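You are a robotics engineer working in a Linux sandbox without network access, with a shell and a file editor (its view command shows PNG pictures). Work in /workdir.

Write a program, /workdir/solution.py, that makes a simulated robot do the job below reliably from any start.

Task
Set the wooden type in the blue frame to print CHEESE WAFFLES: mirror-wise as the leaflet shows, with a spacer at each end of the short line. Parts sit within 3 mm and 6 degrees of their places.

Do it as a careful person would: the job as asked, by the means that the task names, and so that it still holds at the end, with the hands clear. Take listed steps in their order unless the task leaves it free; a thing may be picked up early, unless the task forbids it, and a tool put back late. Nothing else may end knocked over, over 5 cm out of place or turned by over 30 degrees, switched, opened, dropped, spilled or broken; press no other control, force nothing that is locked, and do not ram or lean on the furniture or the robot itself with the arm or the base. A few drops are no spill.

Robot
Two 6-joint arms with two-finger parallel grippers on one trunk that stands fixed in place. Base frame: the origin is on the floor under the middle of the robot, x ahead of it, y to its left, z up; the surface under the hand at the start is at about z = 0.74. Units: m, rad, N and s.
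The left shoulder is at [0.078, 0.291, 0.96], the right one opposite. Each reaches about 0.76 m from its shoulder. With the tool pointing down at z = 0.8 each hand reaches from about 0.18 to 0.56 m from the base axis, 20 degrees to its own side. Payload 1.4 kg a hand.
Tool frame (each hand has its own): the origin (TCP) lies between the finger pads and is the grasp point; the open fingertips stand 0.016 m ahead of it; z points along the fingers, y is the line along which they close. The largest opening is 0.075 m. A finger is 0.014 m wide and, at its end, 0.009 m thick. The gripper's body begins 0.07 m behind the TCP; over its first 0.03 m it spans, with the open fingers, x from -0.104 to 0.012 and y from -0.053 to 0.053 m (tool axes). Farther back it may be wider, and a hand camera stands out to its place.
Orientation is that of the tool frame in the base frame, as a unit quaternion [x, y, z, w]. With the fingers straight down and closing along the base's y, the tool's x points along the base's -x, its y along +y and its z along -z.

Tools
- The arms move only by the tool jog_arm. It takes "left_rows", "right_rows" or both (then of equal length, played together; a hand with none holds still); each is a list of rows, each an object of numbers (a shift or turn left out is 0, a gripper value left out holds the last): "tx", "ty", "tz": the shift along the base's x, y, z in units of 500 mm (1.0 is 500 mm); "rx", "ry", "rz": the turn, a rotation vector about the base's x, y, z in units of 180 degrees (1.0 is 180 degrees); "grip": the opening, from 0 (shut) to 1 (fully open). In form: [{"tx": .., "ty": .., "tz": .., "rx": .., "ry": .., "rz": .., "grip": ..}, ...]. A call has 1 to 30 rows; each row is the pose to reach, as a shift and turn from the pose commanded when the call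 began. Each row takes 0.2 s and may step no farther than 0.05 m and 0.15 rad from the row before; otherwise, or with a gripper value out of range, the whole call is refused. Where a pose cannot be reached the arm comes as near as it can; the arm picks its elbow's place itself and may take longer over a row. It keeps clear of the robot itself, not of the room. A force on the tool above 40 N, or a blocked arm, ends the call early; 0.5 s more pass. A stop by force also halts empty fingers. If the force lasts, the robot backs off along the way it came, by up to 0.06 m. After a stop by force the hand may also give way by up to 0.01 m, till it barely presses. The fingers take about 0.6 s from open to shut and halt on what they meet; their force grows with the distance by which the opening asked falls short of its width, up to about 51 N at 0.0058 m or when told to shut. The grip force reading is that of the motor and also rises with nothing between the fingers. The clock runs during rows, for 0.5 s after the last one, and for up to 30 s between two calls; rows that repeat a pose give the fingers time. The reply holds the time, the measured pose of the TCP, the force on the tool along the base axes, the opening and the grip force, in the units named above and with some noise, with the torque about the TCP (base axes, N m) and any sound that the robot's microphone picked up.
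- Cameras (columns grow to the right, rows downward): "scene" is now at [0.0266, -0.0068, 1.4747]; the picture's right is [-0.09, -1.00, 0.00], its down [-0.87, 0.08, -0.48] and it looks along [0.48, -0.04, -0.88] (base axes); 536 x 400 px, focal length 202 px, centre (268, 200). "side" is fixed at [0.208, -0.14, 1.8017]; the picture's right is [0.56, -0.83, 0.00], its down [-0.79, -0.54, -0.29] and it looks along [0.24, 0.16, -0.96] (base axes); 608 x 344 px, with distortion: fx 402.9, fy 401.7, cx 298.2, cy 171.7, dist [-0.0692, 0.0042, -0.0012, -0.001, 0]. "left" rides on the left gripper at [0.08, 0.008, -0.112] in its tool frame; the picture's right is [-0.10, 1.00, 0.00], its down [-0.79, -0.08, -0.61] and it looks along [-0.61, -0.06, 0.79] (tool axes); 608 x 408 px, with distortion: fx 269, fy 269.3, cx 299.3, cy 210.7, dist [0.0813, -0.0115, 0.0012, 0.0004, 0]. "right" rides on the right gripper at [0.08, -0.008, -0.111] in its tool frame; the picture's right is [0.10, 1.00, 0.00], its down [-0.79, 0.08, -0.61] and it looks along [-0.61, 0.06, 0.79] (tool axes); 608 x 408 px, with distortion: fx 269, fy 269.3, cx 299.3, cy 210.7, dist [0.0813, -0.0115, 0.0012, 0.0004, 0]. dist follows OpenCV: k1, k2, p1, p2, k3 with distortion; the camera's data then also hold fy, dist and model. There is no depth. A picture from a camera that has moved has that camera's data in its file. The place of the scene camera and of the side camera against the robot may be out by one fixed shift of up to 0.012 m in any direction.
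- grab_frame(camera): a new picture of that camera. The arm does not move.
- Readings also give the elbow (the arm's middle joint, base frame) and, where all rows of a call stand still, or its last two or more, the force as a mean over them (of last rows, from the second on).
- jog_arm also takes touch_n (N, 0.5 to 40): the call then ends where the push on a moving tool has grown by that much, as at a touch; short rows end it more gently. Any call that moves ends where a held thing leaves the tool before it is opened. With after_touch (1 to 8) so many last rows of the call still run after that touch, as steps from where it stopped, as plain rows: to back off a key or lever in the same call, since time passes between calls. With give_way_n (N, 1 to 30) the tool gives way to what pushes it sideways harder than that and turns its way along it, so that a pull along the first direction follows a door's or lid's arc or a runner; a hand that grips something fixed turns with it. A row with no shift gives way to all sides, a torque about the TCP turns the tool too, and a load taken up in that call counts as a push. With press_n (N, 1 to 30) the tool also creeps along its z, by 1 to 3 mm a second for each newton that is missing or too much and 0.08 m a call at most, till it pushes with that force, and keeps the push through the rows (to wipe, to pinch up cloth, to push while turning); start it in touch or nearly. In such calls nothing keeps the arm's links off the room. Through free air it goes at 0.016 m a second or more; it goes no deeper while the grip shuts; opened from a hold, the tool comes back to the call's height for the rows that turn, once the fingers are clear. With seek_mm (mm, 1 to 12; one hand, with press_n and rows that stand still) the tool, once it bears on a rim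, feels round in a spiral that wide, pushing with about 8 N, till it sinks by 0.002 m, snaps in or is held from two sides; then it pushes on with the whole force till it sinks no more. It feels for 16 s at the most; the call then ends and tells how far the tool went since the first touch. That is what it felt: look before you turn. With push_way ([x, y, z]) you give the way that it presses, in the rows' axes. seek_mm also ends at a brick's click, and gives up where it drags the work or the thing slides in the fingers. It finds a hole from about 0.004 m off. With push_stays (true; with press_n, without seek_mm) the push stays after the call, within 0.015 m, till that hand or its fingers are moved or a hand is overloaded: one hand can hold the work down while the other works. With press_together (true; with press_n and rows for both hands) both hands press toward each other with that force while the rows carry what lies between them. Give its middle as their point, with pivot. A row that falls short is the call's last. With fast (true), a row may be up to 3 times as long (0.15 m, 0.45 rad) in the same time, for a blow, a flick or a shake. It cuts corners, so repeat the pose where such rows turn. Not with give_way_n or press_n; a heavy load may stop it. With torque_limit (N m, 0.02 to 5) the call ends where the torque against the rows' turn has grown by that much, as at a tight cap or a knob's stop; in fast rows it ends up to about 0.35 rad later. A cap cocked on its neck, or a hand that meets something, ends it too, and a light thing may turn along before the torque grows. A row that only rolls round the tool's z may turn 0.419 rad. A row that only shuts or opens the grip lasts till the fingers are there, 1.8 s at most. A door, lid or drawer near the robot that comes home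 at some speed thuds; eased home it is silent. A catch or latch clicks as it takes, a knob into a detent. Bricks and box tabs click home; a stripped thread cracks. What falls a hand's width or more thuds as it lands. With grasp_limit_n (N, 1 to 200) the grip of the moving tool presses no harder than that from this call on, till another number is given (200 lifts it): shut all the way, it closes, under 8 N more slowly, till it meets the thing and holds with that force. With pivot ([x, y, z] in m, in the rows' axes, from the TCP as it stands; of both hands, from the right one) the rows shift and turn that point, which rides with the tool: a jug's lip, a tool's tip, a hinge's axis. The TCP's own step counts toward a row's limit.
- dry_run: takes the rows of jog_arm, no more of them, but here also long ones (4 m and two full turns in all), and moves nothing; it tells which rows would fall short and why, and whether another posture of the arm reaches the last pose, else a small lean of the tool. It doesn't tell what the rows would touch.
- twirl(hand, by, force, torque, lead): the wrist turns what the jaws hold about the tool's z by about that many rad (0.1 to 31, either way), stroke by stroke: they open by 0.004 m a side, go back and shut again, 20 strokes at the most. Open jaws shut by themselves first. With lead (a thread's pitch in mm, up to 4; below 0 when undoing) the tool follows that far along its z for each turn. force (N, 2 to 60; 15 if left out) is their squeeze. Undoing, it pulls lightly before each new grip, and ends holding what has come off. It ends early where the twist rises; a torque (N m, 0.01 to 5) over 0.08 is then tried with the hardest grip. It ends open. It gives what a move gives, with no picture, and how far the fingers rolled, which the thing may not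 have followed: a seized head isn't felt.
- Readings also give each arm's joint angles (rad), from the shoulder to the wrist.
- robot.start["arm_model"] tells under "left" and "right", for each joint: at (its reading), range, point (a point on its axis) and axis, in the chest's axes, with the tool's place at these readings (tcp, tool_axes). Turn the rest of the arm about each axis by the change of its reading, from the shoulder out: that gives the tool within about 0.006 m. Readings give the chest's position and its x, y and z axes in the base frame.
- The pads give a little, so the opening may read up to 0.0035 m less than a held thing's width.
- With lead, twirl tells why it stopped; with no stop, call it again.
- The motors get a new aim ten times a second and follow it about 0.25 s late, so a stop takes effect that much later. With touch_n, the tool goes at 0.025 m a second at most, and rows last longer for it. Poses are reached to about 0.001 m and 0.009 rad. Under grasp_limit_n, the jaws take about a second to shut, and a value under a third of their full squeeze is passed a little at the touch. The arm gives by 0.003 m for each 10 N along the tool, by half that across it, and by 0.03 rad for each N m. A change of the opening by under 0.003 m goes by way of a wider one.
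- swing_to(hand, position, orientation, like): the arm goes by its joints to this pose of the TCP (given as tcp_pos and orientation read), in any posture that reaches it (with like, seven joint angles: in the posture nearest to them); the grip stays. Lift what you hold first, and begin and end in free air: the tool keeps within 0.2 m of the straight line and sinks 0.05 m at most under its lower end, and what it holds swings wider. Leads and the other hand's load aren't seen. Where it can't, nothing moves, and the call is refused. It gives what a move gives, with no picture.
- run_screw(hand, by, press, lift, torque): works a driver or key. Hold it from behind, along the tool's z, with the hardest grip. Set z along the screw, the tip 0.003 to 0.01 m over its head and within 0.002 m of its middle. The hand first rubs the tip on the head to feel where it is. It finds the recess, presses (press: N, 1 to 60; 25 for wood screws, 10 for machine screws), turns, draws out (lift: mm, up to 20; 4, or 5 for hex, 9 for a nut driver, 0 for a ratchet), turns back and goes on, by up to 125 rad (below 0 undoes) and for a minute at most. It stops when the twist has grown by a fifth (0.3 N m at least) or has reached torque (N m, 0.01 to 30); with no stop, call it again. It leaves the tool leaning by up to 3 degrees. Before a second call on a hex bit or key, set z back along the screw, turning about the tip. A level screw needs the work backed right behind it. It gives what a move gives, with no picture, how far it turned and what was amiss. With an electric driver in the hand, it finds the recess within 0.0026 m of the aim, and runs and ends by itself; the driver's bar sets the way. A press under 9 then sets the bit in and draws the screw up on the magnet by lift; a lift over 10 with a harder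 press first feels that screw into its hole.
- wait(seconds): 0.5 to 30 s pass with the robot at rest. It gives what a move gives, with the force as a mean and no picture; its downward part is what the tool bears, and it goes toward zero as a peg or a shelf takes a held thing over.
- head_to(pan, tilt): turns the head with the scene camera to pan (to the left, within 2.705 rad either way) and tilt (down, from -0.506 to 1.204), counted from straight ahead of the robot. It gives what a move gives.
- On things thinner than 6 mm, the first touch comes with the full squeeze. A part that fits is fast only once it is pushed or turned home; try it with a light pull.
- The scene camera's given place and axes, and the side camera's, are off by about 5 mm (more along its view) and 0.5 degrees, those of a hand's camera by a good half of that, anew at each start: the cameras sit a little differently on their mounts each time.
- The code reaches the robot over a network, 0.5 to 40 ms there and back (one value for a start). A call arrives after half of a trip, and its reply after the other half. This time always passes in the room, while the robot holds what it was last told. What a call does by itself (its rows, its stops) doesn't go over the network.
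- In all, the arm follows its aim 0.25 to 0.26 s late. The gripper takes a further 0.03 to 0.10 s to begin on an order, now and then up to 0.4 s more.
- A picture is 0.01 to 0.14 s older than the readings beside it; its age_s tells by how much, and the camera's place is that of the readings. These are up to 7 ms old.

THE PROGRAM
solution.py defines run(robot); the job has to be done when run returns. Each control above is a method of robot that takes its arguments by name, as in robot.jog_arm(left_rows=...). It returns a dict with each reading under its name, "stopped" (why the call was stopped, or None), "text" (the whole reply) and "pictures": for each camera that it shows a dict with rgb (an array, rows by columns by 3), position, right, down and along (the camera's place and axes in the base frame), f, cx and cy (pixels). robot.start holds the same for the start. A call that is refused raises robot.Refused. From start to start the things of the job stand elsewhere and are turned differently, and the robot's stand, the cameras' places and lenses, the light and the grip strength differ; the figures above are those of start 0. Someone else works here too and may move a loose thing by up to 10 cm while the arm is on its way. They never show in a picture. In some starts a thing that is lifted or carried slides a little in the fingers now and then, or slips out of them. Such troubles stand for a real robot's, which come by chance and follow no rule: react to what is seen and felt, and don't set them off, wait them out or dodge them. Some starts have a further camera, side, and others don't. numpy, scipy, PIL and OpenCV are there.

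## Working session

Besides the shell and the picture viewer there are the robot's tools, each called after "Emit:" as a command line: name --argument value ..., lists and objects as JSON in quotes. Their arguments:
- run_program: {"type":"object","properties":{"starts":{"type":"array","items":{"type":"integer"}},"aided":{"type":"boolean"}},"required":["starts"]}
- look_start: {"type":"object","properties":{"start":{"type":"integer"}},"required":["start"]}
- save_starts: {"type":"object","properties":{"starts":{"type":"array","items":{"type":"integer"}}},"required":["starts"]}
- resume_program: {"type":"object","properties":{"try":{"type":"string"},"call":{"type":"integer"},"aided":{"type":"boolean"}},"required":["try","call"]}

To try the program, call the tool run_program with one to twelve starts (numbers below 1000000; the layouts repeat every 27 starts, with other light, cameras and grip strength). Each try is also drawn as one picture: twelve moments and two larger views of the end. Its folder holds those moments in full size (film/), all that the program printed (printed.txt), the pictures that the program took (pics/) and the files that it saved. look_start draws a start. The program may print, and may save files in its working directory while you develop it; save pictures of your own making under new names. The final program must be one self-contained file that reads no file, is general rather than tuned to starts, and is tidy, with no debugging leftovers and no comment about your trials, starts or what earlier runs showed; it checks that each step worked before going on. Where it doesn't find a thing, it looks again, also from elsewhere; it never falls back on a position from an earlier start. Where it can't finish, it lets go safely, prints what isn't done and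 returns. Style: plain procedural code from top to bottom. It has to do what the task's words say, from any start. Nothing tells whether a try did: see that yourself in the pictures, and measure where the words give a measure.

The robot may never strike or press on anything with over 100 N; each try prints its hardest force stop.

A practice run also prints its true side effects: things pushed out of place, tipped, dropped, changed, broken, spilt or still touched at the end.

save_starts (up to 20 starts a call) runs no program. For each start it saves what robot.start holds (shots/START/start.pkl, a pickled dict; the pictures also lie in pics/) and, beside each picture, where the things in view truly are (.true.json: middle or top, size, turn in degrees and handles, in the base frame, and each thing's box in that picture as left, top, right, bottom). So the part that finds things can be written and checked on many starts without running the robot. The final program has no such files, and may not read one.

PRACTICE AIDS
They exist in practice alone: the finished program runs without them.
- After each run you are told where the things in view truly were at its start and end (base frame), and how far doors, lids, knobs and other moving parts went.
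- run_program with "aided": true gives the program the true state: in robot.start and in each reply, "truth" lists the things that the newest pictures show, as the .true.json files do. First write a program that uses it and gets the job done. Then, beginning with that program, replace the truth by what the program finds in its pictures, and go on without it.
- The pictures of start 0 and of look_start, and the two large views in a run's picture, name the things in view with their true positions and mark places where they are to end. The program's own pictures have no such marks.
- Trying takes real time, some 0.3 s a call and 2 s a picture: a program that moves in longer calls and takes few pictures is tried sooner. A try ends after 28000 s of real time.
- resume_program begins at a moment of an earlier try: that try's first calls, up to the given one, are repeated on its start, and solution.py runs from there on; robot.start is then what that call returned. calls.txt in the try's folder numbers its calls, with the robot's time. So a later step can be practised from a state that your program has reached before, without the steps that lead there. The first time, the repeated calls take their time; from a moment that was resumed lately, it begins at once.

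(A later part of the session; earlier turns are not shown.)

```bash
cd /workdir && cat src/60_parts.py src/70_survey.py
```

```text
# ---------------------------------------------------------------- the type

def arc(x, y, wide, tall, first, last, pieces):
    return [(x + wide * np.cos(a), y + tall * np.sin(a)) for a in np.radians(np.linspace(first, last, pieces + 1))]


# The middle lines of the letters' strokes (mm), as they print. O, P and U are spare type.
GLYPHS = {
    "A": [[(-7.1, -9.2), (-0.8, 9.2)], [(0.8, 9.2), (7.1, -9.2)], [(-4, -4.6), (4, -4.6)]],
    "C": [arc(0.7, 0, 6.7, 9.4, 45, 315, 12)],
    "E": [[(5.5, 9.4), (-5.5, 9.4), (-5.5, -9.4), (5.5, -9.4)], [(-5.5, 0), (3.1, 0)]],
    "F": [[(5.5, 9.4), (-5.5, 9.4), (-5.5, -9.4)], [(-5.5, 0), (3.1, 0)]],
    "H": [[(-5.8, 9.4), (-5.8, -9.4)], [(5.8, 9.4), (5.8, -9.4)], [(-5.8, 0), (5.8, 0)]],
    "L": [[(-5.5, 9.4), (-5.5, -9.4), (5.5, -9.4)]],
    "O": [arc(0, 0, 6.7, 9.4, 0, 360, 16)],
    "P": [[(-5.5, -9.4), (-5.5, 9.4)] + arc(0.6, 4.2, 5.2, 5.2, 90, -90, 7) + [(-5.5, -1)]],
    "S": [arc(0, 4.8, 5.3, 4.6, 35, 255, 7) + arc(0, -4.8, 5.3, 4.6, 75, -145, 7)],
    "U": [[(-6, 9.4)] + arc(0, -3, 6, 6.4, 180, 360, 7) + [(6, 9.4)]],
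    "W": [[(-7.8, 9.2), (-4.3, -9.2)], [(-3.9, -9.2), (0, 7), (3.9, -9.2)], [(4.3, -9.2), (7.8, 9.2)]],
}
EITHER_WAY = "HS_"
FACES = [(1, 3, 7, 5), (0, 2, 6, 4), (2, 3, 7, 6), (0, 1, 5, 4), (4, 5, 7, 6), (0, 1, 3, 2)]
NORMALS = np.array([(1, 0, 0), (-1, 0, 0), (0, 1, 0), (0, -1, 0), (0, 0, 1), (0, 0, -1)])
FINE = 4


def make_shape(size, lines):
    """A part's corners, and its mirrored letter as a set of prisms."""
    corners = np.array([(x, y, z) for z in (0, 1) for y in (-0.5, 0.5) for x in (-0.5, 0.5)]) * size
    prisms, stretch = [], 1.17
    for line in lines:
        points = np.array(line) * (-1e-3, 1e-3 / stretch)
            along = (b - a) / np.linalg.norm(b - a) * 0.00165
            across, cap = along[::-1] * (-1, 1), along * (1 if np.linalg.norm(b - a) > 0.005 else 0.3)
            quad = np.array([a - cap + across, b + cap + across, b + cap - across, a - cap - across]) * (1, stretch)
            prisms.append([(x, y, z) for z in (size[2], size[2] + RELIEF) for x, y in quad])
    return dict(size=size, height=size[2] + RELIEF * len(lines[:1]), corners=corners,
                letter=np.array(prisms).reshape(-1, 8, 3))


SHAPES = {"_": make_shape(SPACER, []), **{kind: make_shape(BLOCK, lines) for kind, lines in GLYPHS.items()}}


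def blot(polygons, yaw):
    """Polygons, turned by yaw, drawn on a 37 x 37 grid of millimetres."""
    image = np.zeros((37 * FINE, 37 * FINE), np.float32)
    for polygon in polygons:
        at = (apply(turn(2, yaw), polygon)[:, :2] * 1000 + 18.5) * FINE - 0.5
        cv2.fillConvexPoly(image, np.round(at * 16).astype(np.int32), 1, shift=4)
    return cv2.resize(image, (37, 37), interpolation=cv2.INTER_AREA)


YAWS = np.radians(np.arange(0, 360, 6))


def box_masks(x, y, wide, tall):
    """A rectangle (mm) at every yaw, as weights that take the mean over it."""
    corners = [((x + sx * wide / 2) / 1000, (y + sy * tall / 2) / 1000, 0) for sx, sy in ((1, 1), (-1, 1), (-1, -1), (1, -1))]
    masks = np.array([blot([corners], yaw).ravel() for yaw in YAWS])
    return masks / masks.sum(1, keepdims=True)


FACE = box_masks(0, 0, 19.5, 25)
INK = np.array([[blur(blot(SHAPES[kind]["letter"][:, 4:], yaw), 0.7).ravel() for yaw in YAWS] for kind in GLYPHS])
INK_MEAN = (INK * FACE).sum(-1, keepdims=True)
INK_FILTERS = (INK_MEAN - INK) * FACE / np.sqrt(((INK - INK_MEAN)**2 * FACE).sum(-1, keepdims=True))
SPACER_FACE = plane(np.linspace(-0.003, 0.003, 3), np.linspace(-0.011, 0.011, 8), SPACER[2]).reshape(-1, 3)
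SPACER_TOP = box_masks(0, 0, 7.5, 24)[:30]
SPACER_STEPS = np.array(
    [box_masks(3.3 * s, 0, 2, 22) - box_masks(7.7 * s, 0, 2, 22) for s in (1, -1)]
    + [box_masks(0, 11.6 * s, 7, 2) - box_masks(0, 16.4 * s, 7, 2) for s in (1, -1)]
    + [box_masks(7.7 * s, 0, 2, 22) - box_masks(12 * s, 0, 2, 22) for s in (1, -1)])[:, :30]


def woody(rgb):
    return (warmth(rgb) > 0.1) & (rgb[..., 1] > 0.68 * rgb[..., 0]) & (rgb[..., 0] > 55)


def patches_at(image, likely):
    """The 37 x 37 patches around every other likely pixel, in batches."""
    chequer = np.indices(likely.shape).sum(0) % 2 == 0
    rows, columns = np.nonzero((likely & chequer)[18:-18, 18:-18])
    windows = np.lib.stride_tricks.sliding_window_view(np.ascontiguousarray(image), (37, 37))
    for first in range(0, len(rows), 2000):
        r, c = rows[first:first + 2000], columns[first:first + 2000]
        yield r + 18, c + 18, windows[r, c].reshape(len(r), -1)


def letter_hits(view, usable, least=0.81):
    hits = []
    for rows, columns, patches in patches_at(view[..., 0], usable & (cv2.blur(np.float32(woody(view)), (19, 19)) > 0.2)):
        deviation = np.sqrt(np.maximum(patches**2 @ FACE.T - (patches @ FACE.T)**2, 0) + 60)
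        scores = (patches @ INK_FILTERS.reshape(-1, 37 * 37).T).reshape(len(rows), -1, len(YAWS)) / deviation[:, None]
        for i in np.flatnonzero(scores.max((1, 2)) > least):
            kind, yaw = np.unravel_index(scores[i].argmax(), scores[i].shape)
            colours = view[rows[i] - 18:rows[i] + 19, columns[i] - 18:columns[i] + 19].reshape(-1, 3)
            ink, wood = (np.average(colours, 0, FACE[yaw] * part) for part in (INK[kind, yaw] > 0.7, INK[kind, yaw] < 0.1))
            if woody(wood) and warmth(wood) > 0.17 and ink[0] < 0.75 * wood[0]:
                hits.append((scores[i].max(), list(GLYPHS)[kind], columns[i], rows[i], YAWS[yaw]))
    return hits


def spacer_hits(view, usable):
    """A spacer's top is an even, grey or white rectangle, brighter than what borders it on all four sides."""
    bright, hits = np.log(view[..., 0] + 0.3 * view[..., 2] + 20), []
    ridge = cv2.morphologyEx(blur(bright, 1.5), cv2.MORPH_TOPHAT, np.ones((19, 19), np.uint8))
    plain = (np.abs(warmth(blur(view, 2))) < 0.11) & (view[..., 0] > 95)
    for rows, columns, patches in patches_at(bright, usable & plain & (cv2.erode(ridge, np.ones((5, 5))) > 0.04)):
        steps = (patches @ SPACER_STEPS.reshape(-1, 37 * 37).T).reshape(len(rows), 6, -1)
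        steps = np.minimum(steps[:, :4].min(1), 1.5 * (steps[:, :2] - steps[:, 4:]).min(1))
        uneven = np.sqrt(np.maximum(patches**2 @ SPACER_TOP.T - (patches @ SPACER_TOP.T)**2, 0))
        scores = steps / (np.abs(steps) + uneven + 0.015)
        hits += [(scores[i].max(), "_", columns[i], rows[i], YAWS[scores[i].argmax()])
                 for i in np.flatnonzero(scores.max(1) > 0.62)]
    return hits


def read_parts(job, pic, centre, half):
    """The loose, upright parts that a picture shows around a centre."""
    xs, ys = (np.arange(c - h, c + h, 0.001) for c, h in zip(centre, half))
    points = plane(xs, ys, RIM + 0.002)
    where, eye = project(pic, points), pic["pose"][:3, 3]
    view = sample(pic["rgb"], where)
    usable = (cv2.blur(sample(pic["free"], where), (25, 25)) > 0.96) & on_table(job, points)
    usable &= np.hypot(*np.meshgrid(xs - eye[0], ys - eye[1])) < max(1.25 * (eye[2] - RIM), 0.17)
    usable &= outside(job["frame"], FRAME_HALF, points) > 0.003
    against_table = on_table(job, eye + (points - eye) * (eye[2] - TABLE) / (eye[2] - RIM))
    hits, parts = sorted(spacer_hits(view, usable & against_table)) + sorted(letter_hits(view, usable)), []
    for score, kind, column, row, yaw in hits[::-1]:
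        top = points[row, column]
        if all(np.linalg.norm(top - part["top"]) > 0.021 for part in parts):
            parts.append(dict(kind=kind, score=score, top=top, yaw=yaw))
    for part in parts:
        floor = floor_under(job, part["top"])
        ray = part.pop("top") - eye
        top = eye + ray * (floor + SHAPES[part["kind"]]["height"] - eye[2]) / ray[2]
        part["pose"] = level(top[0], top[1], floor, part.pop("yaw"))
    return parts


def floor_under(job, point):
    return TRAY if any(outside(*tray, point) < -0.002 for tray in job["trays"]) else TABLE


def draw(pic, shape, pose, box):
    """Numbers the part's faces, its letter's flanks and its letter's top, FINE times finer than the picture."""
    left, top, width, height = box
    labels = np.zeros((height * FINE, width * FINE), np.uint8)
    corners, prisms = (np.round(((pixels(pic, apply(pose, shape[key])) - (left, top) + 0.5) * FINE - 0.5) * 16)
                       .astype(np.int32) for key in ("corners", "letter"))
    eye = inv(pose)[:3, 3]
    for index, face in enumerate(FACES):
        if (eye - shape["corners"][face[0]]) @ NORMALS[index] > 0:
            cv2.fillConvexPoly(labels, corners[list(face)], index + 1, shift=4)
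    if eye[2] > shape["size"][2]:
        for prism in prisms:
            cv2.fillConvexPoly(labels, cv2.convexHull(prism), 7, shift=4)
        for prism in prisms:
            cv2.fillConvexPoly(labels, prism[4:], 8, shift=4)
    return labels


def shrink(image, sigma):
    return blur(cv2.resize(image, None, fx=1 / FINE, fy=1 / FINE, interpolation=cv2.INTER_AREA), sigma)


def compare(pic, shape, pose, soft):
    """Colours a drawing of the part from the picture, and tells what the drawing leaves unexplained."""
    at, pad = pixels(pic, apply(pose, shape["corners"])), int(8 + 3 * soft)
    low = np.maximum(np.floor(at.min(0)).astype(int) - pad, 0)
    high = np.minimum(np.ceil(at.max(0)).astype(int) + pad, pic["free"].shape[::-1])
    if (high - low).min() < 2 * pad or (high - low).max() > 260:
        return None
    box, cut = (*low, *(high - low)), np.s_[low[1]:high[1], low[0]:high[0]]
    image, sigma = blur(pic["rgb"][cut], max(soft, 0.1)), np.hypot(soft, 0.6)
    labels = draw(pic, shape, pose, box)
    shown = 1 + np.flatnonzero(np.bincount(labels.ravel())[1:] > 20)
    if not len(shown):
        return None
    cover = np.stack([shrink(np.float32(labels == label), sigma) for label in shown], -1)
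    inside = cover.sum(-1)
    if (inside * pic["free"][cut]).sum() < 0.4 * inside.sum():
        return None
    outside = np.float32(blur(inside, 1 + soft / 2) < 0.03) + np.float32(1e-6)
    ground = blur(image * outside[..., None], 2.5 + soft) / blur(outside, 2.5 + soft)[..., None]
    weight = ((blur(inside, 1) > 0.03) * pic["free"][cut]).ravel()
    flat = cover.reshape(inside.size, -1)
    slopes = [(flat * (ramp[:, None] - ramp @ flat / flat.sum(0)))[:, shown < 7]
              for ramp in np.indices(inside.shape).reshape(2, -1) / 30]
    basis, target = np.hstack([flat] + slopes), (image - ground * (1 - inside)[..., None]).reshape(-1, 3)
    damping = np.diag(np.r_[np.full(len(shown), 0.01), np.full(basis.shape[1] - len(shown), 0.5)])
    colours = np.linalg.solve((basis.T * weight) @ basis + damping, (basis.T * weight) @ target)
    palette = np.zeros((256, 1, 4), np.float32)
    palette[shown, 0] = np.c_[colours[:len(shown)], np.ones(len(shown))]

    def paint(other):
        painted = shrink(cv2.LUT(cv2.merge([draw(pic, shape, other, box)] * 4), palette), sigma)
        return (painted[..., :3] + ground * (1 - painted[..., 3:])).reshape(-1, 3)

    return dict(miss=target - basis @ colours, weight=weight, paint=paint, palette=palette[:9, 0, :3],
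                bare=(image - ground).reshape(-1, 3))


def fit_part(pic, kind, guess, spread, softs=(2, 1.2, 0.6, 0, 0)):
    """Moves a part from a guessed pose till its drawing matches the picture. The spread says how far
    it may be off, along and about its own axes."""
    shape, x, spread = SHAPES[kind], np.zeros(6), np.array(spread)
    top = shift(0, 0, shape["size"][2])
    start = inv(pic["pose"]) @ guess @ top
    nudges = np.diag(np.repeat((0.002, 0.1), 3) * start[2, 3])
    for soft in softs:
        match = compare(pic, shape, start @ twist(x) @ inv(top), soft)
        if match is None:
            return None
        slopes = np.stack([(match["paint"](start @ twist(x + nudge) @ inv(top))
                            - match["paint"](start @ twist(x - nudge) @ inv(top))) / (2 * nudge.sum())
                           for nudge in nudges], -1)
        error, weight = (match["miss"]**2).sum(1), match["weight"]
        noise = 6 * max(np.median(error[weight > 0]), 12)
        weighted = (slopes * (weight / (noise + error) / (1 + soft**2))[:, None, None]).reshape(-1, 6)
        information = weighted.T @ slopes.reshape(-1, 6) + np.diag(spread**-2.0)
        x = x + np.linalg.solve(information, weighted.T @ match["miss"].ravel() - x / spread**2)
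    explained = 1 - error @ weight / ((match["bare"]**2).sum(1) @ weight + 1)
    return dict(pose=pic["pose"] @ start @ twist(x) @ inv(top), explained=explained, palette=match["palette"])


def metal_share(pic, points):
    """The share of each set of points, along the last axis but one, that shows as bare metal."""
    colours = sample(pic["rgb"], project(pic, points))
    return ((np.abs(warmth(colours) - 0.03) < 0.13) & (colours[..., 1] > 45)).mean(-1)


def match_spacer(pic, expected):
    """The pose near an expected one at which a spacer's metal top and visible edges show best, and how well."""
    corners, eye = SHAPES["_"]["corners"], (inv(expected) @ pic["pose"])[:3, 3]
    towards = [(eye - corners[face[0]]) @ normal / np.linalg.norm(eye) for face, normal in zip(FACES, NORMALS)]
    pairs = sorted({tuple(sorted(pair)) for face, share in zip(FACES, towards) if share > 0.25
                    for pair in zip(face, face[1:] + face[:1])})
    points = np.array([np.linspace(corners[a], corners[b], 10)[1:-1] for a, b in pairs])
    on_top = np.array([a >= 4 for a, _ in pairs])
    bright = blur(np.log(pic["rgb"].mean(2) + 20), 0.7)
    slopes = np.dstack(np.gradient(bright)[::-1]) * pic["free"][..., None]
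    span, best = np.arange(-0.012, 0.0121, 0.0005), (0, expected)
    shifts = plane(span, span, 0).reshape(-1, 1, 3)
    for yaw in np.arange(-0.32, 0.321, 0.04):
        at = project(pic, apply(expected, shifts[:, None] + apply(turn(2, yaw), points)))
        along = at[len(at) // 2, :, -1] - at[len(at) // 2, :, 0]
        length = np.linalg.norm(along, axis=1)
        across, weights = along[:, ::-1] * (1, -1) / length[:, None], length**0.5 * (0.5 + 0.5 * on_top)
        steps = np.abs((sample(slopes, at.reshape(len(at), -1, 2)).reshape(at.shape).mean(2) * across).sum(-1))
        scores = np.exp(np.log(steps / (steps + 0.02) + 0.05) @ weights / weights.sum())
        scores *= metal_share(pic, apply(expected, shifts + apply(turn(2, yaw), SPACER_FACE)))**2
        if scores.max() > best[0]:
            best = scores.max(), expected @ level(*shifts[scores.argmax(), 0], yaw)
    return best


def pinpoint(pic, kind, expected):
    """Measures a part that should stand within a centimetre of a pose; None if it does not show there."""
    if kind == "_":
        score, pose = match_spacer(pic, shift(0, 0, -0.002) @ expected)
        note("  pinpoint", round(score, 2), (step(pose, expected)[[0, 1, 2, 5]] * 1e3).round())
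        return pose if score > 0.6 else None
    span, hits = np.arange(-32, 33) / 1000, []
    for z in (-0.006, 0, 0.005):
        view = sample(pic["rgb"], project(pic, apply(expected, plane(span, span, SHAPES[kind]["height"] + z))))
        hits += [hit + (z,) for hit in letter_hits(view, np.ones(view.shape[:2], bool), 0.72)]
    if not hits or max(hits)[1] != kind:
        return None
    _, _, column, row, yaw, z = max(hits)
    yaw = max(yaw + np.array(ways_round(kind)), key=np.cos)
    fit = fit_part(pic, kind, expected @ level(span[column], span[row], z, yaw), (0.004, 0.004, 0.003, 0.005, 0.005, 0.1))
    note("  pinpoint", fit and round(fit["explained"], 2), fit and (step(fit["pose"], expected)[[0, 1, 2, 5]] * 1e3).round())
    if fit is None or fit["explained"] < 0.6:
        return None
    bevel = 0.007 * (pic["pose"] - fit["pose"])[:3, 3]
    return level(*fit["pose"][:3, 3] + bevel, heading(fit["pose"]))


def hide(pic, kind, pose):
    """A copy of the picture with a part masked out."""
    cover = np.zeros(pic["free"].shape, np.uint8)
    corners = project(pic, apply(pose, SHAPES[kind]["corners"] * (1, 1, 1.07)))
    cv2.fillConvexPoly(cover, cv2.convexHull(corners.astype(np.int32)), 1)
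    return dict(pic, free=pic["free"] * (1 - cv2.dilate(cover, np.ones((5, 5), np.uint8))))

# ---------------------------------------------------------------- finding the parts

def on_table(job, points):
    """Whether points lie where loose parts can be: on the table, outside the leaflet."""
    behind, along, _ = np.moveaxis(apply(inv(job["leaflet"]), points), -1, 0)
    x, y = points[..., 0] - job["frame"][0, 3], points[..., 1]
    return (((behind < -0.008) | (np.abs(along) > LEAFLET_HALF + 0.3 * behind))
            & (x > -0.19) & (x < 0.36) & (y > job["wall"] + 0.02) & (y < job["left"] + 0.02))


def covering_views(robot, job, arm, cells, times):
    """A few tool poses from which the camera sees each of the cells so many times, nearly from above."""
    aims = job["dice"].permutation(cells)[:30]
    poses, seen = vantages(robot, job, arm, aims, cells, 0.025)
    eyes = (poses @ arm["mount"])[:, :3, 3]
    need, chosen = np.full(len(cells), float(times)), []
    while len(poses) and len(chosen) < 10:
        gains = seen @ need**2
        best = gains.argmax()
        if gains[best] <= 0.015 * len(cells) * times:
            break
        chosen.append(poses[best])
        need = np.maximum(need - seen[best], 0)
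        seen[np.linalg.norm(eyes - eyes[best], axis=1) < 0.05] = False
    return sorted(chosen, key=lambda pose: inverse(arm["side"], pose)[5])


def merge(parts, new):
    """Enters a sighting in a list of parts, in place of a poorer sighting of the same thing."""
    same = [part for part in parts if apart(part["pose"], new["pose"]) < (0.032 if part["kind"] == new["kind"] else 0.019)]
    if all(part["score"] + (part["kind"] != "_") < new["score"] + (new["kind"] != "_") for part in same):
        parts[:] = [part for part in parts if not any(part is other for other in same)] + [new]


def search(robot, job, centre, half, times):
    """Maps the parts within a rectangle anew, with the cameras of both hands."""
    def inside(points):
        return (np.abs(points[..., :2] - centre) < half).all(-1)

    cells = plane(job["frame"][0, 3] + np.arange(-0.16, 0.36, 0.02), np.arange(-0.8, 0.7, 0.02), RIM).reshape(-1, 3)
    cells, found = cells[on_table(job, cells) & inside(cells)], []
    for arm in sorted(job["arms"], key=lambda arm: arm["parked"]):
        own = cells[cells[:, 1] * arm["side"] >= 0]
        for pose in covering_views(robot, job, arm, own, times) if len(own) else ():
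            if go(robot, job, arm, pose, FULL_GAP):
                for part in read_parts(job, look(robot, job, arm), centre, np.add(half, 0.04)):
                    merge(found, part)
    for part in job["parts"]:
        if not inside(part["pose"][:3, 3]):
            merge(found, dict(part, score=0.5))
    job["parts"] = found
    note("map", " ".join(f"{p['kind']}{p['score']:.2f}" for p in found if p["score"] != 0.5))
    keep("map", job=job)


def survey(robot, job, beyond=0.0):
    search(robot, job, job["frame"][:2, 3] + (0.07, 0), np.add((0.22, 0.48), beyond), 2)


def notice(job, pic, centre):
    """Brings the map up to date around a place, and returns the parts that were seen there."""
    seen = read_parts(job, pic, centre, (0.1, 0.1))
    for part in seen:
        merge(job["parts"], dict(part, score=part["score"] + 0.3))
    return seen
```

```bash
cd /workdir && cat src/75_plan.py src/90_run.py exp/devtail.py
```

```text
# ---------------------------------------------------------------- planning

GRIP_HEIGHT, CARRY, SPARE_GAP, SQUEEZE = 0.013, RIM + 0.035, 0.013, 40
LEAN, ASIDE = 0.28, 0.012


def make_places():
    """Each part's place in the frame, in the order of setting, packed against the right end of its slot."""
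    places = []
    for text, y in LINES:
        edge = SLOT_HALF[0]
        for index, kind in enumerate(text):
            width = SHAPES[kind]["size"][0]
            places.append(dict(kind=kind, pose=shift(edge - width / 2, y, -SLOT_DEPTH), first=index == 0,
                               last=index == len(text) - 1, filled=False))
            edge -= width
    return places


def make_grip(kind, quarter, pitch, skew=0.0, beside=False):
    """A way to hold a part: the tool's pose in the part's axes, the width held, and how awkward it is.
    With a neighbour beside its place, the fingers are drawn away from the part's right face."""
    width, depth, _ = SHAPES[kind]["size"]
    held, other = (width, depth) if quarter % 2 else (depth, width)
    tool = pointing_down(quarter * np.pi / 2 + skew, pitch)
    pad = apply(tool, np.concatenate([np.linspace(FINGER[i], FINGER[j], 40) * (1, 0, 1) for i, j in ((2, 1), (3, 5))]))
    rise = GRIP_HEIGHT - pad[:, 2].min()
    pad = pad[pad[:, 2] + rise < BLOCK[2] + 0.001]
    middle = (pad.min(0) + pad.max(0)) / 2 - tool[:3, 0] * 0.03 * max(-pitch - 0.7, 0)
    shy = max(pad[:, 0].max() - middle[0] + 0.0018 - width / 2, 0) * beside
    return dict(tool=shift(-middle[0] - shy, -middle[1], rise) @ tool, width=held, skew=skew,
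                cost=abs(pitch) * (0.7 if pitch < 0 else 1) + 2 * abs(skew) + 60 * shy + 0.1 * (quarter % 2),
                opening=held * np.cos(skew) + other * abs(np.sin(skew)) + SPARE_GAP,
                hover=0.055 + 0.03 * max(-pitch - 0.3, 0))


def strain(job, arm, poses):
    """What it costs to bring the tool to poses: infinite out of reach, and rising near the joints' limits,
    with a stretched elbow, near obstacles, and where an attempt has failed."""
    q, cost = inverse(arm["side"], poses), np.full(poses.shape[:-2], np.inf)
    room = joint_room(arm, q)
    reached = room > 0.03
    if reached.any():
        gap = clearance(job, arm, poses[reached])
        cost[reached] = (3 * np.maximum(0.25 - room[reached], 0) + np.interp(q[reached][:, 2], (0.5, 0.75, 1), (3, 0.5, 0))
                         + np.interp(gap, (-0.012, 0, 0.012), (4, 0.7, 0), left=np.inf))
    for side, pose in job["failed"]:
        near = np.linalg.norm(poses[..., :3, 3] - pose[:3, 3], axis=-1) < 0.025
        alike = (poses[..., :3, :3] * pose[:3, :3]).sum((-1, -2)) > 1 + 2 * np.cos(0.25)
        cost += near * (0.15 + (0.2 + 0.5 * alike) * (side == arm["side"]))
    return cost


def crowding(job, poses, opening, own):
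    """What it costs to lower the open fingers near other parts, the frame or the outer wall of a tray."""
    outline = [(x, side * (opening / 2 + y), z) for side in (-1, 1) for y in (0, 0.009)
               for x, z in ((0.007, TIP), (0, TIP), (-0.007, TIP), (-0.016, 0.003))]
    points = np.array(outline) @ np.swapaxes(poses[..., :3, :3], -1, -2) + poses[..., None, :3, 3]
    boxes = [(job["frame"], FRAME_HALF)] + [(part["pose"], np.array(SHAPES[part["kind"]]["size"][:2]) / 2)
                                            for part in job["parts"] if part is not own]
    gap = np.min([outside(*box, points) for box in boxes], (0, -1))
    low = points[..., 2].min(-1) < TABLE + GRIP_HEIGHT + 0.002
    for tray in job["trays"]:
        gap = np.where(low, np.minimum(gap, outside(*tray, points).min(-1).clip(-0.002)), gap)
    return 250 * np.maximum(0.004 - gap, 0)


def grip_cost(job, arm, grip, poses, own):
    """What it costs to pick up or put down a part that stands at these poses."""
    tools = poses @ grip["tool"]
    cost = np.maximum(strain(job, arm, tools), strain(job, arm, shift(0, 0, grip["hover"]) @ tools))
    if np.isfinite(cost).any():
        cost[np.isfinite(cost)] += crowding(job, tools[np.isfinite(cost)], grip["opening"], own)
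    return cost


def leaning(frame, place, wall, x, y, z, lean):
    """A part's pose over its place, leaning toward one wall of the slot. Its lowest edge lies x from
    its place along the slot, y beyond that wall and z above the rim."""
    return (frame @ place["pose"] @ shift(x, wall * (SLOT_HALF[1] + y), SLOT_DEPTH + z)
            @ turn(0, -wall * lean) @ shift(0, -wall * BLOCK[1] / 2, 0))


def entry_cost(job, arm, place, tool):
    """What it costs to set a part that is held in this way, and the wall toward which it had better lean."""
    costs = [(strain(job, arm, np.array([leaning(job["frame"], place, wall, 0, 0, z, lean) @ tool for z, lean in
                                         ((0.035, LEAN), (-0.004, LEAN), (-0.007, 0), (0.01, 0))])).max(), wall)
             for wall in (1, -1)]
    return min(costs)


def setting_grips(job, place):
    """The arms and grips with which a part can be set in a place, each with its cost."""
    ways = []
    for arm, quarter, pitch in itertools.product(job["arms"], (0, 2), (-0.42, -0.28, -0.14, 0, 0.15, 0.3)):
        grip = make_grip(place["kind"], quarter, pitch, beside=not place["first"])
        ways.append((grip["cost"] + 1.5 * entry_cost(job, arm, place, grip["tool"])[0], arm, grip))
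    return [way for way in ways if np.isfinite(way[0])]


def ways_round(kind):
    return (0, np.pi) if kind in EITHER_WAY else (0,)


def free_spots(job, own):
    """Level places on the table or in a tray, well away from rims and from everything that stands there."""
    spots = (job["frame"][:3, 3] + plane(np.arange(-0.07, 0.15, 0.015), np.arange(-0.36, 0.36, 0.015), 0)).reshape(-1, 3)
    margins = [outside(job["frame"], FRAME_HALF, spots) - 0.005, -apply(inv(job["leaflet"]), spots)[:, 0] - 0.02]
    margins += [np.abs(outside(*tray, spots)) - 0.008 for tray in job["trays"]]
    margins += [np.linalg.norm(spots[:, :2] - part["pose"][:2, 3], axis=1) - 0.024
                for part in job["parts"] if part is not own]
    margin = np.min(margins, 0)
    spots = [(*spot[:2], floor_under(job, spot)) for spot in spots[margin > 0.022]]
    return spots, 40 * np.maximum(0.036 - margin[margin > 0.022], 0)


def stopovers(job, place, own):
    """Poses on free spots, each with the cost of taking a part from there to its place."""
    spots, tightness = free_spots(job, own)
    poses = np.array([level(*spot, yaw) for spot in spots for yaw in np.radians(np.arange(0, 360, 15))]).reshape(-1, 4, 4)
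    onward = np.full(len(poses), np.inf)
    for (cost, arm, grip), yaw in itertools.product(sorted(setting_grips(job, place), key=lambda way: way[0])[:5],
                                                    ways_round(place["kind"])):
        onward = np.minimum(onward, cost + grip_cost(job, arm, grip, poses @ turn(2, yaw), own))
    return poses, onward + np.repeat(tightness, 24)


def best_stopover(job, arm, grip, own, origin, poses, onward):
    """The best pose in which to put down a part that is held in this way, and its cost."""
    cost = grip_cost(job, arm, grip, poses, own) + np.minimum(onward, 20) + np.linalg.norm(poses[:, :3, 3] - origin, axis=1)
    return (cost.min(), poses[cost.argmin()]) if len(cost) else (np.inf, None)


def choose(job, place):
    """The cheapest way to get a fitting part to a place: at once, or by a stopover and a new grip."""
    parts = [part for part in job["parts"] if part["kind"] == place["kind"]]
    doubts = [4 * max(0.85 - part["score"], 0) * (part["score"] != 0.5) for part in parts]
    plans = []
    for (cost, arm, grip), (part, doubt) in itertools.product(setting_grips(job, place), zip(parts, doubts)):
        for yaw in ways_round(place["kind"]):
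            pose = part["pose"] @ turn(2, yaw)
            plans.append(dict(cost=cost + doubt + grip_cost(job, arm, grip, pose[None], part)[0],
                              arm=arm, grip=grip, part=part, pose=pose, direct=True))
    if min([plan["cost"] for plan in plans], default=np.inf) > 1:
        grips = [make_grip(place["kind"], *stance) for stance in itertools.product(
            range(4), (0.3, 0, -0.2, -0.4, -0.55, -0.68, -0.78, -0.86, -0.93), np.arange(-4, 5) * 0.175)]
        for part, doubt in zip(parts, doubts):
            poses, onward = stopovers(job, place, part)
            for arm in job["arms"]:
                costs = [grip["cost"] + grip_cost(job, arm, grip, part["pose"][None], part)[0] for grip in grips]
                for index in [i for i in np.argsort(costs)[:4] if np.isfinite(costs[i])]:
                    rest = best_stopover(job, arm, grips[index], part, part["pose"][:3, 3], poses, onward)[0]
                    plans.append(dict(cost=0.8 + doubt + costs[index] + rest, arm=arm, grip=grips[index], part=part,
                                      pose=part["pose"], direct=False))
    return min([plan for plan in plans if np.isfinite(plan["cost"])], key=lambda plan: plan["cost"], default=None)


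def run(robot):
    arms = [make_arm(robot, "left", 1), make_arm(robot, "right", -1)]
    job = dict(arms=arms, parts=[], places=make_places(), failed=[], dice=np.random.default_rng(0))
    for arm in arms:
        swing(robot, arm, PARKED)
        arm["parked"] = True
    if not any(see_room(robot, job, pan) for pan in (0, 0.3, -0.3)):
        print("Nothing is set: the frame and the leaflet were not found.")
        return
    if not any(calibrate(robot, job) for _ in range(2)):
        print("Nothing is set: the hands' cameras could not make out the frame.")
        return
    survey(robot, job)
    for place in job["places"]:
        place["filled"] = fill(robot, job, place)
        if not place["filled"]:
            break
    view = view_frame(robot, job, min(arms, key=lambda arm: arm["parked"]))
    print("".join(place["kind"] if view and in_place(*view, place) else "?" for place in job["places"]))
    for arm in arms:
        park(robot, job, arm)
        note("leads", (arm["lead"] * 1e3).round().ravel())


# ---- development harness
import copy as _copy, pickle as _pickle, time as _time, os as _os, traceback as _tb
np.set_printoptions(precision=4, suppress=True, linewidth=220, legacy='1.25')
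_LOG, _KEPT, _CLOCK = [], [], [0, 0.0]
_NOTES = open('notes.txt', 'w')
def note(*a):
    print(f"[{_CLOCK[0]} {_CLOCK[1]:.0f}s]", *[round(float(x), 4) if isinstance(x, (float, np.floating)) else x for x in a], flush=True, file=_NOTES)
def keep(tag, **k):
    if 'pic' in k: k['pic'] = {a: b for a, b in k['pic'].items() if a not in ('rgb', 'free')}
    if 'job' in k: k['job'] = {a: b for a, b in k['job'].items() if a not in ('ground', 'off_trays', 'arms', 'dice')}
    _KEPT.append(dict(_copy.deepcopy(k), tag=tag, call=_CLOCK[0]))
class _Rec:
    def __init__(s, r): s.r = r; s.start = r.start; s.Refused = r.Refused
    def __getattr__(s, n):
        def f(**k):
            _CLOCK[0] += 1
            try: out = getattr(s.r, n)(**k)
            except s.Refused as e:
                _LOG.append((n, k, str(e))); note('REFUSED', n, e); raise
            _CLOCK[1] = out.get('time_s', _CLOCK[1])
            _LOG.append((n, k, dict({a: b for a, b in out.items() if a != 'text'}, pictures={c: {a: b for a, b in p.items() if a != 'rgb'} for c, p in out.get('pictures', {}).items()})))
            if out.get('stopped'): note('STOPPED', n, out['stopped'])
            return out
        return f
_run = run
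def run(robot):
    t = _time.process_time()
    try: _run(_Rec(robot))
    finally:
        note('cpu', _time.process_time() - t)
        if not _os.environ.get('REPLAY'): _pickle.dump(dict(start=robot.start, log=_LOG, kept=_KEPT), open('log.pkl', 'wb'))
```

```bash
cd /workdir && cat src/80_handle.py
```

```text
# ---------------------------------------------------------------- picking up and putting down

def through(arm, poses, pace):
    """Link angles along straight lines from the first of these poses through the others."""
    return [q for a, b in zip(poses, poses[1:]) for q in straight(arm, a, b, pace)]


def settle(robot, arm, pose, tolerance):
    """Moves on till the joints' readings put the tool at a pose."""
    for _ in range(3):
        miss = step(pose, tool_pose(arm))
        note("   settle", (miss * 1e3).round(1))
        if np.abs(miss[:3]).max() < tolerance:
            break
        if not go_straight(robot, arm, pose):
            return False
    return True


def rise(robot, arm, height):
    return go_straight(robot, arm, shift(0, 0, height) @ tool_pose(arm))


def holding(arm):
    return arm["gap"] > 0.006 and arm["squeeze"] > 12


def forget(job, part):
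    job["parts"] = [other for other in job["parts"] if other is not part]


def find_again(robot, job, pose):
    search(robot, job, pose[:2, 3], (0.12, 0.12), 2)


def widest_opening(job, grip, pose, own):
    """As much more opening than a grip needs as the things around the part leave room for."""
    openings = [min(grip["opening"] + more, FULL_GAP) for more in (0.010, 0.005, 0)]
    return min(openings, key=lambda opening: crowding(job, (pose @ grip["tool"])[None], opening, own)[0])


def close_look(robot, job, plan):
    """Hovers over the planned part and measures its pose; None if it stands otherwise than planned."""
    arm, grip, part, pose = plan["arm"], plan["grip"], plan["part"], plan["pose"]
    if not go(robot, job, arm, shift(0, 0, grip["hover"]) @ pose @ grip["tool"], widest_opening(job, grip, pose, part)):
        return None
    pic = look(robot, job, arm)
    forget(job, part)
    others = notice(job, pic, pose[:2, 3])
    seen = pinpoint(pic, part["kind"], pose)
    keep("fit", pic=pic, kind=part["kind"], guess=pose, fit=None if seen is None else dict(pose=seen), arm=arm, job=job, stage="hover")
    if seen is None:
        note("not seen", part["kind"], pose[:3, 3])
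        if not any(other["kind"] == part["kind"] and apart(other["pose"], pose) < 0.11 for other in others):
            find_again(robot, job, pose)
        return None
    job["parts"] = [other for other in job["parts"] if apart(other["pose"], seen) > 0.016]
    part.update(pose=level(*seen[:2, 3], pose[2, 3], heading(seen)), score=1.3)
    job["parts"].append(part)
    if apart(seen, pose) > 0.015 or seen[:3, 0] @ pose[:3, 0] < np.cos(0.25):
        return None
    return seen if np.isfinite(grip_cost(job, arm, grip, part["pose"][None], part)[0]) else None


def close_on(robot, arm, tool, opening):
    """Brings the fingers down round a part, lining them up just over it, and shuts them."""
    over = shift(0, 0, 0.017) @ tool
    if not (go_straight(robot, arm, over, opening, pace=0.012) and settle(robot, arm, over, 0.003)
            and go_straight(robot, arm, tool, pace=0.008)):
        return False
    miss = step(tool, tool_pose(arm))
    if miss[2] < -0.006 or np.abs(miss[:2]).max() > 0.002 and not settle(robot, arm, tool, 0.002):
        note("  blocked", (miss * 1e3).round(1))
        return False
    if jog(robot, arm, [np.zeros(6)], 0, grasp_limit_n=SQUEEZE) and jog(robot, arm, [np.zeros(6)] * 2):
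        return holding(arm)
    jog(robot, arm, [np.zeros(6)], opening)
    regain(robot, arm)
    return False


def pick(robot, job, plan):
    """Takes up the planned part and returns its pose in the tool's axes, or None."""
    arm, grip, part = plan["arm"], plan["grip"], plan["part"]
    pose = close_look(robot, job, plan)
    if pose is None:
        return None
    tool, opening = pose @ grip["tool"], widest_opening(job, grip, pose, part)
    shut = close_on(robot, arm, tool, opening)
    note("  gripped", arm["gap"] * 1e3, (step(tool, tool_pose(arm)) * 1e3).round(1))
    if not (shut and -0.0026 < arm["gap"] - grip["width"] < 0):
        note("BADGRIP")
        set_gap(robot, arm, opening)
        go_straight(robot, arm, shift(0, 0, grip["hover"]) @ tool)
        return None
    held = inv(tool_pose(arm)) @ pose
    held[1, 3] = 0
    forget(job, part)
    rise(robot, arm, CARRY - pose[2, 3])
    return held @ turn(2, grip["skew"])


def put_down(robot, job, arm, place, held):
    """Stands the held part on a free spot, turned so that it can be taken to its place from there."""
    grip = dict(tool=inv(held), hover=0.05, opening=arm["gap"] + SPARE_GAP)
    for _ in range(4):
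        origin = (tool_pose(arm) @ held)[:3, 3]
        pose = best_stopover(job, arm, grip, None, origin, *stopovers(job, place, None))[1]
        tool = pose @ grip["tool"]
        if go(robot, job, arm, shift(0, 0, CARRY - pose[2, 3]) @ tool) and holding(arm):
            notice(job, hide(look(robot, job, arm), place["kind"], tool_pose(arm) @ held), pose[:2, 3])
            if all(apart(part["pose"], pose) > 0.04 for part in job["parts"]):
                break
        if not holding(arm):
            return False
    go_straight(robot, arm, shift(0, 0, -0.001) @ tool, touching=True, pace=0.01)
    job["parts"].append(dict(kind=place["kind"], pose=pose, score=1))
    set_gap(robot, arm, grip["opening"])
    rise(robot, arm, 0.05)
    return True


# ---------------------------------------------------------------- setting

def locate_frame(job, pic, guess, spread=0.004):
    """The frame's pose in a picture, with the type that is already set masked out."""
    for place in job["places"]:
        if place["filled"]:
            pic = hide(pic, place["kind"], guess @ place["pose"])
    fit = fit_frame(pic, guess, np.multiply(spread, (1, 1, 0.5, 2.5, 2.5, 5)), (16, 10, 6, 4, 3), 45)
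    return fit and pic["pose"] @ fit["pose"]


def view_frame(robot, job, arm):
    """Looks at the whole frame from above; returns the picture and the frame's pose in it, or None."""
    aims = job["frame"][:3, 3] + plane((-0.08, -0.04, 0), arm["side"] * np.array((0, 0.04, 0.08)), 0).reshape(-1, 3)
    poses, seen = vantages(robot, job, arm, aims, apply(job["frame"], OUTER_EDGES[::8, :3]), 0.035)
    eyes = (poses @ arm["mount"])[:, :3, 3]
    merit = seen.mean(1) - np.linalg.norm(eyes - job["frame"][:3, 3] - (0, 0, 0.2), axis=1)
    for pose in poses[np.argsort(-merit - 0.05 * job["dice"].random(len(poses)))[:3]]:
        if go(robot, job, arm, pose):
            pic = look(robot, job, arm)
            frame = locate_frame(job, pic, job["frame"])
            if frame is None:
                frame = locate_frame(job, pic, match_frame(pic, job["frame"], 0.12, 0.8)[1], 0.008)
            if frame is not None:
                job["frame"] = level(*frame[:2, 3], RIM, heading(frame))
                return pic, frame
    return None


def letter_match(pic, pose, kind):
    """How well a block's letter shows near the place that its pose gives, and how far off it is."""
    span = np.arange(-27, 28) / 1000
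    view = sample(pic["rgb"][..., 0].copy(), project(pic, apply(pose, plane(span, span, SHAPES[kind]["height"]))))
    rows, columns, patches = next(patches_at(view, np.ones(view.shape, bool)))
    deviation = np.sqrt(np.maximum(patches**2 @ FACE[0] - (patches @ FACE[0])**2, 0) + 60)
    scores = patches @ INK_FILTERS[list(GLYPHS).index(kind), 0] / deviation
    return scores.max(), span[columns[scores.argmax()]], span[rows[scores.argmax()]]


def in_place(pic, frame, place):
    """Whether a picture shows the right part standing upright on the floor of the slot at its place."""
    kind, pose = place["kind"], frame @ place["pose"]
    if kind == "_":
        fit = fit_part(pic, kind, pose, (0.003, 0.002, 0.0001, 0.001, 0.001, 0.05))
        x, y = (inv(pose) @ fit["pose"])[:2, 3] if fit else (1, 1)
        score = metal_share(pic, apply(pose, SPACER_FACE + (x, 0, 0))[None])[0] - 0.1
    else:
        score, x, y = letter_match(pic, pose, kind)
    note("  in place", kind, round(score, 2), round(x * 1e3, 1), round(y * 1e3, 1))
    return score > 0.75 and -0.0055 < x < 0.0035 and abs(y) < 0.0015


def enter(robot, arm, place, frame, held, wall, inset):
    """Dips one edge of the held part into the slot, slides it to the wall, rights the part, lowers it and
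    packs it up to its neighbour. The aim runs on beyond what the part touches, so that the soft arm
    keeps it pressed there. If it does not go in, it is lifted clear again."""
    aims = [tool_pose(arm)]

    def press(*stances):
        """Moves the aim on, and returns where the part's lowest edge has got to."""
        aims[:] = aims[-1:] + [leaning(frame, place, wall, *stance) @ inv(held) for stance in stances]
        if not (follow(robot, arm, through(arm, aims, 0.004), touching=True) and holding(arm)):
            return np.full(3, np.nan)
        x, y, z = apply(inv(frame @ place["pose"]) @ tool_pose(arm) @ held, (0, wall * BLOCK[1] / 2, 0))
        note("   edge", round(x * 1e3, 1), round((wall * y - SLOT_HALF[1]) * 1e3, 1), round((z - SLOT_DEPTH) * 1e3, 1))
        return np.array((x, wall * y - SLOT_HALF[1], z - SLOT_DEPTH))

    along = 0.003 if place["last"] else -0.005
    edge = press((-ASIDE, -inset, 0.004, LEAN), (0.011 if place["last"] else along, -inset, 0.004, LEAN))
    if edge[2] < 0.02:
        edge = press((along, -inset, 0.002, LEAN), (along, -inset, -0.016, LEAN))
    dipped = edge[2]
    if dipped < 0.002:
        edge = press((along, 0.014, dipped - 0.004, LEAN))
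        if edge[1] < 0.004:
            edge = press((along, 0.014, dipped - 0.005, 0))
        if edge[1] < 0.005:
            edge = press((along, 0.002, -0.021, 0))
        floor = edge[2]
        if edge[1] < 0.005 and floor < min(dipped + 0.001, -0.003):
            edge = press((along, 0, floor - 0.003, 0), (0.013, 0, floor - 0.003, 0))
            if edge[2] < 0.01:
                edge = press((edge[0] + 0.003, 0, floor - 0.006, 0))
            if edge[2] < floor + 0.002:
                return True
    if edge[2] < 0.03:
        aims[:] = [tool_pose(arm)]
        press((edge[0] - 0.003, min(edge[1], 0), edge[2] + 0.004, 0), (edge[0] - 0.003, min(edge[1], 0), 0.02, 0))
    return False


def insert(robot, job, arm, place, held):
    """Takes the held part to its place, sets it in, lets go of it and draws back; False if it is not in."""
    for inset in (0.004, 0.0055, 0.003):
        cost, wall = entry_cost(job, arm, place, inv(held))
        over, near, down = (leaning(job["frame"], place, wall, x, -inset, z, LEAN) @ inv(held)
                            for x, z in ((-ASIDE, CARRY - RIM), (-ASIDE, 0.02), (0, -0.004)))
        job["failed"].append((arm["side"], down))
        if not (np.isfinite(cost) and holding(arm) and go(robot, job, arm, over) and go_straight(robot, arm, near)):
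            continue
        pic, part = look(robot, job, arm), tool_pose(arm) @ held
        fit = fit_part(pic, place["kind"], part, (0.002, 0.0005, 0.002, 0.02, 0.06, 0.04))  # dev
        note("  held", fit and round(fit["explained"], 2), fit and (untwist(inv(part) @ fit["pose"]) * 1e3).round(1))
        frame = locate_frame(job, hide(pic, place["kind"], part), job["frame"])
        note("  frame", None if frame is None else (untwist(inv(job["frame"]) @ frame) * 1e3).round(1))
        keep("fit", pic=pic, kind=place["kind"], guess=part, fit=fit, arm=arm, job=job, frame=job["frame"] if frame is None else frame, stage="held", place=place)
        if frame is None:
            before = job["frame"]
            if not (rise(robot, arm, 0.03) and view_frame(robot, job, arm) and apart(before, job["frame"]) < 0.005
                    and go(robot, job, arm, over) and go_straight(robot, arm, near)):
                continue
            frame = before
        job["frame"] = level(*frame[:2, 3], RIM, heading(frame))
        entered = enter(robot, arm, place, frame, held, wall, inset)
        keep("in", entered=entered, wall=wall, kind=place["kind"], place=place)
        if entered:
            set_gap(robot, arm, BLOCK[1] + SPARE_GAP)
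            tool = tool_pose(arm)
            follow(robot, arm, through(arm, [tool, shift(0, 0, 0.02) @ tool, over], 0.012))
            return True
        note("  NOT IN")
    return False


def seated(robot, job, arm, place):
    """Whether the part just set stands in its place: seen from close by, or else from above."""
    pic = look(robot, job, arm)
    frame = locate_frame(job, hide(pic, place["kind"], job["frame"] @ place["pose"]), job["frame"])
    keep("fit", pic=pic, kind=place["kind"], guess=job["frame"] @ place["pose"], fit=None, arm=arm, job=job, frame=job["frame"] if frame is None else frame, stage="seated", place=place)
    if frame is not None and in_place(pic, frame, place):
        return True
    views = (view_frame(robot, job, arm) for _ in range(1 if frame is None else 2))
    return all(view is not None and in_place(*view, place) for view in views)


def take_out(robot, job, arm, place, held):
    """Grips a part that stands askew at its place and lifts it out; False if the fingers find nothing."""
    tool, opening = job["frame"] @ place["pose"] @ shift(-0.002, 0, 0.002) @ inv(held), BLOCK[1] + 0.024
    shut = go(robot, job, arm, shift(0, 0, 0.03) @ tool, opening) and close_on(robot, arm, tool, opening)
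    if not shut:
        set_gap(robot, arm, opening)
    rise(robot, arm, 0.035)
    return shut


def fill(robot, job, place):
    """Fetches a fitting part and sets it in a place, trying other ways where one fails."""
    job["failed"], searches = [], 0
    for _ in range(14):
        plan = choose(job, place)
        if plan is None:
            if searches == 2:
                break
            survey(robot, job, 0.1)
            searches += 1
            continue
        arm = plan["arm"]
        note("PLAN", place["kind"], arm["name"], plan["direct"], plan["cost"], np.degrees(np.arcsin(plan["grip"]["tool"][2, 0])).round(), plan["grip"]["skew"])
        held = pick(robot, job, plan)
        if held is None:
            job["failed"].append((arm["side"], plan["pose"] @ plan["grip"]["tool"]))
            continue
        if plan["direct"] and insert(robot, job, arm, place, held):
            if seated(robot, job, arm, place):
                return True
            note("NOT SEATED")
            take_out(robot, job, arm, place, held)
        if not (holding(arm) and put_down(robot, job, arm, place, held)):
            note("DROPPED")
            find_again(robot, job, tool_pose(arm))
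    return False
```

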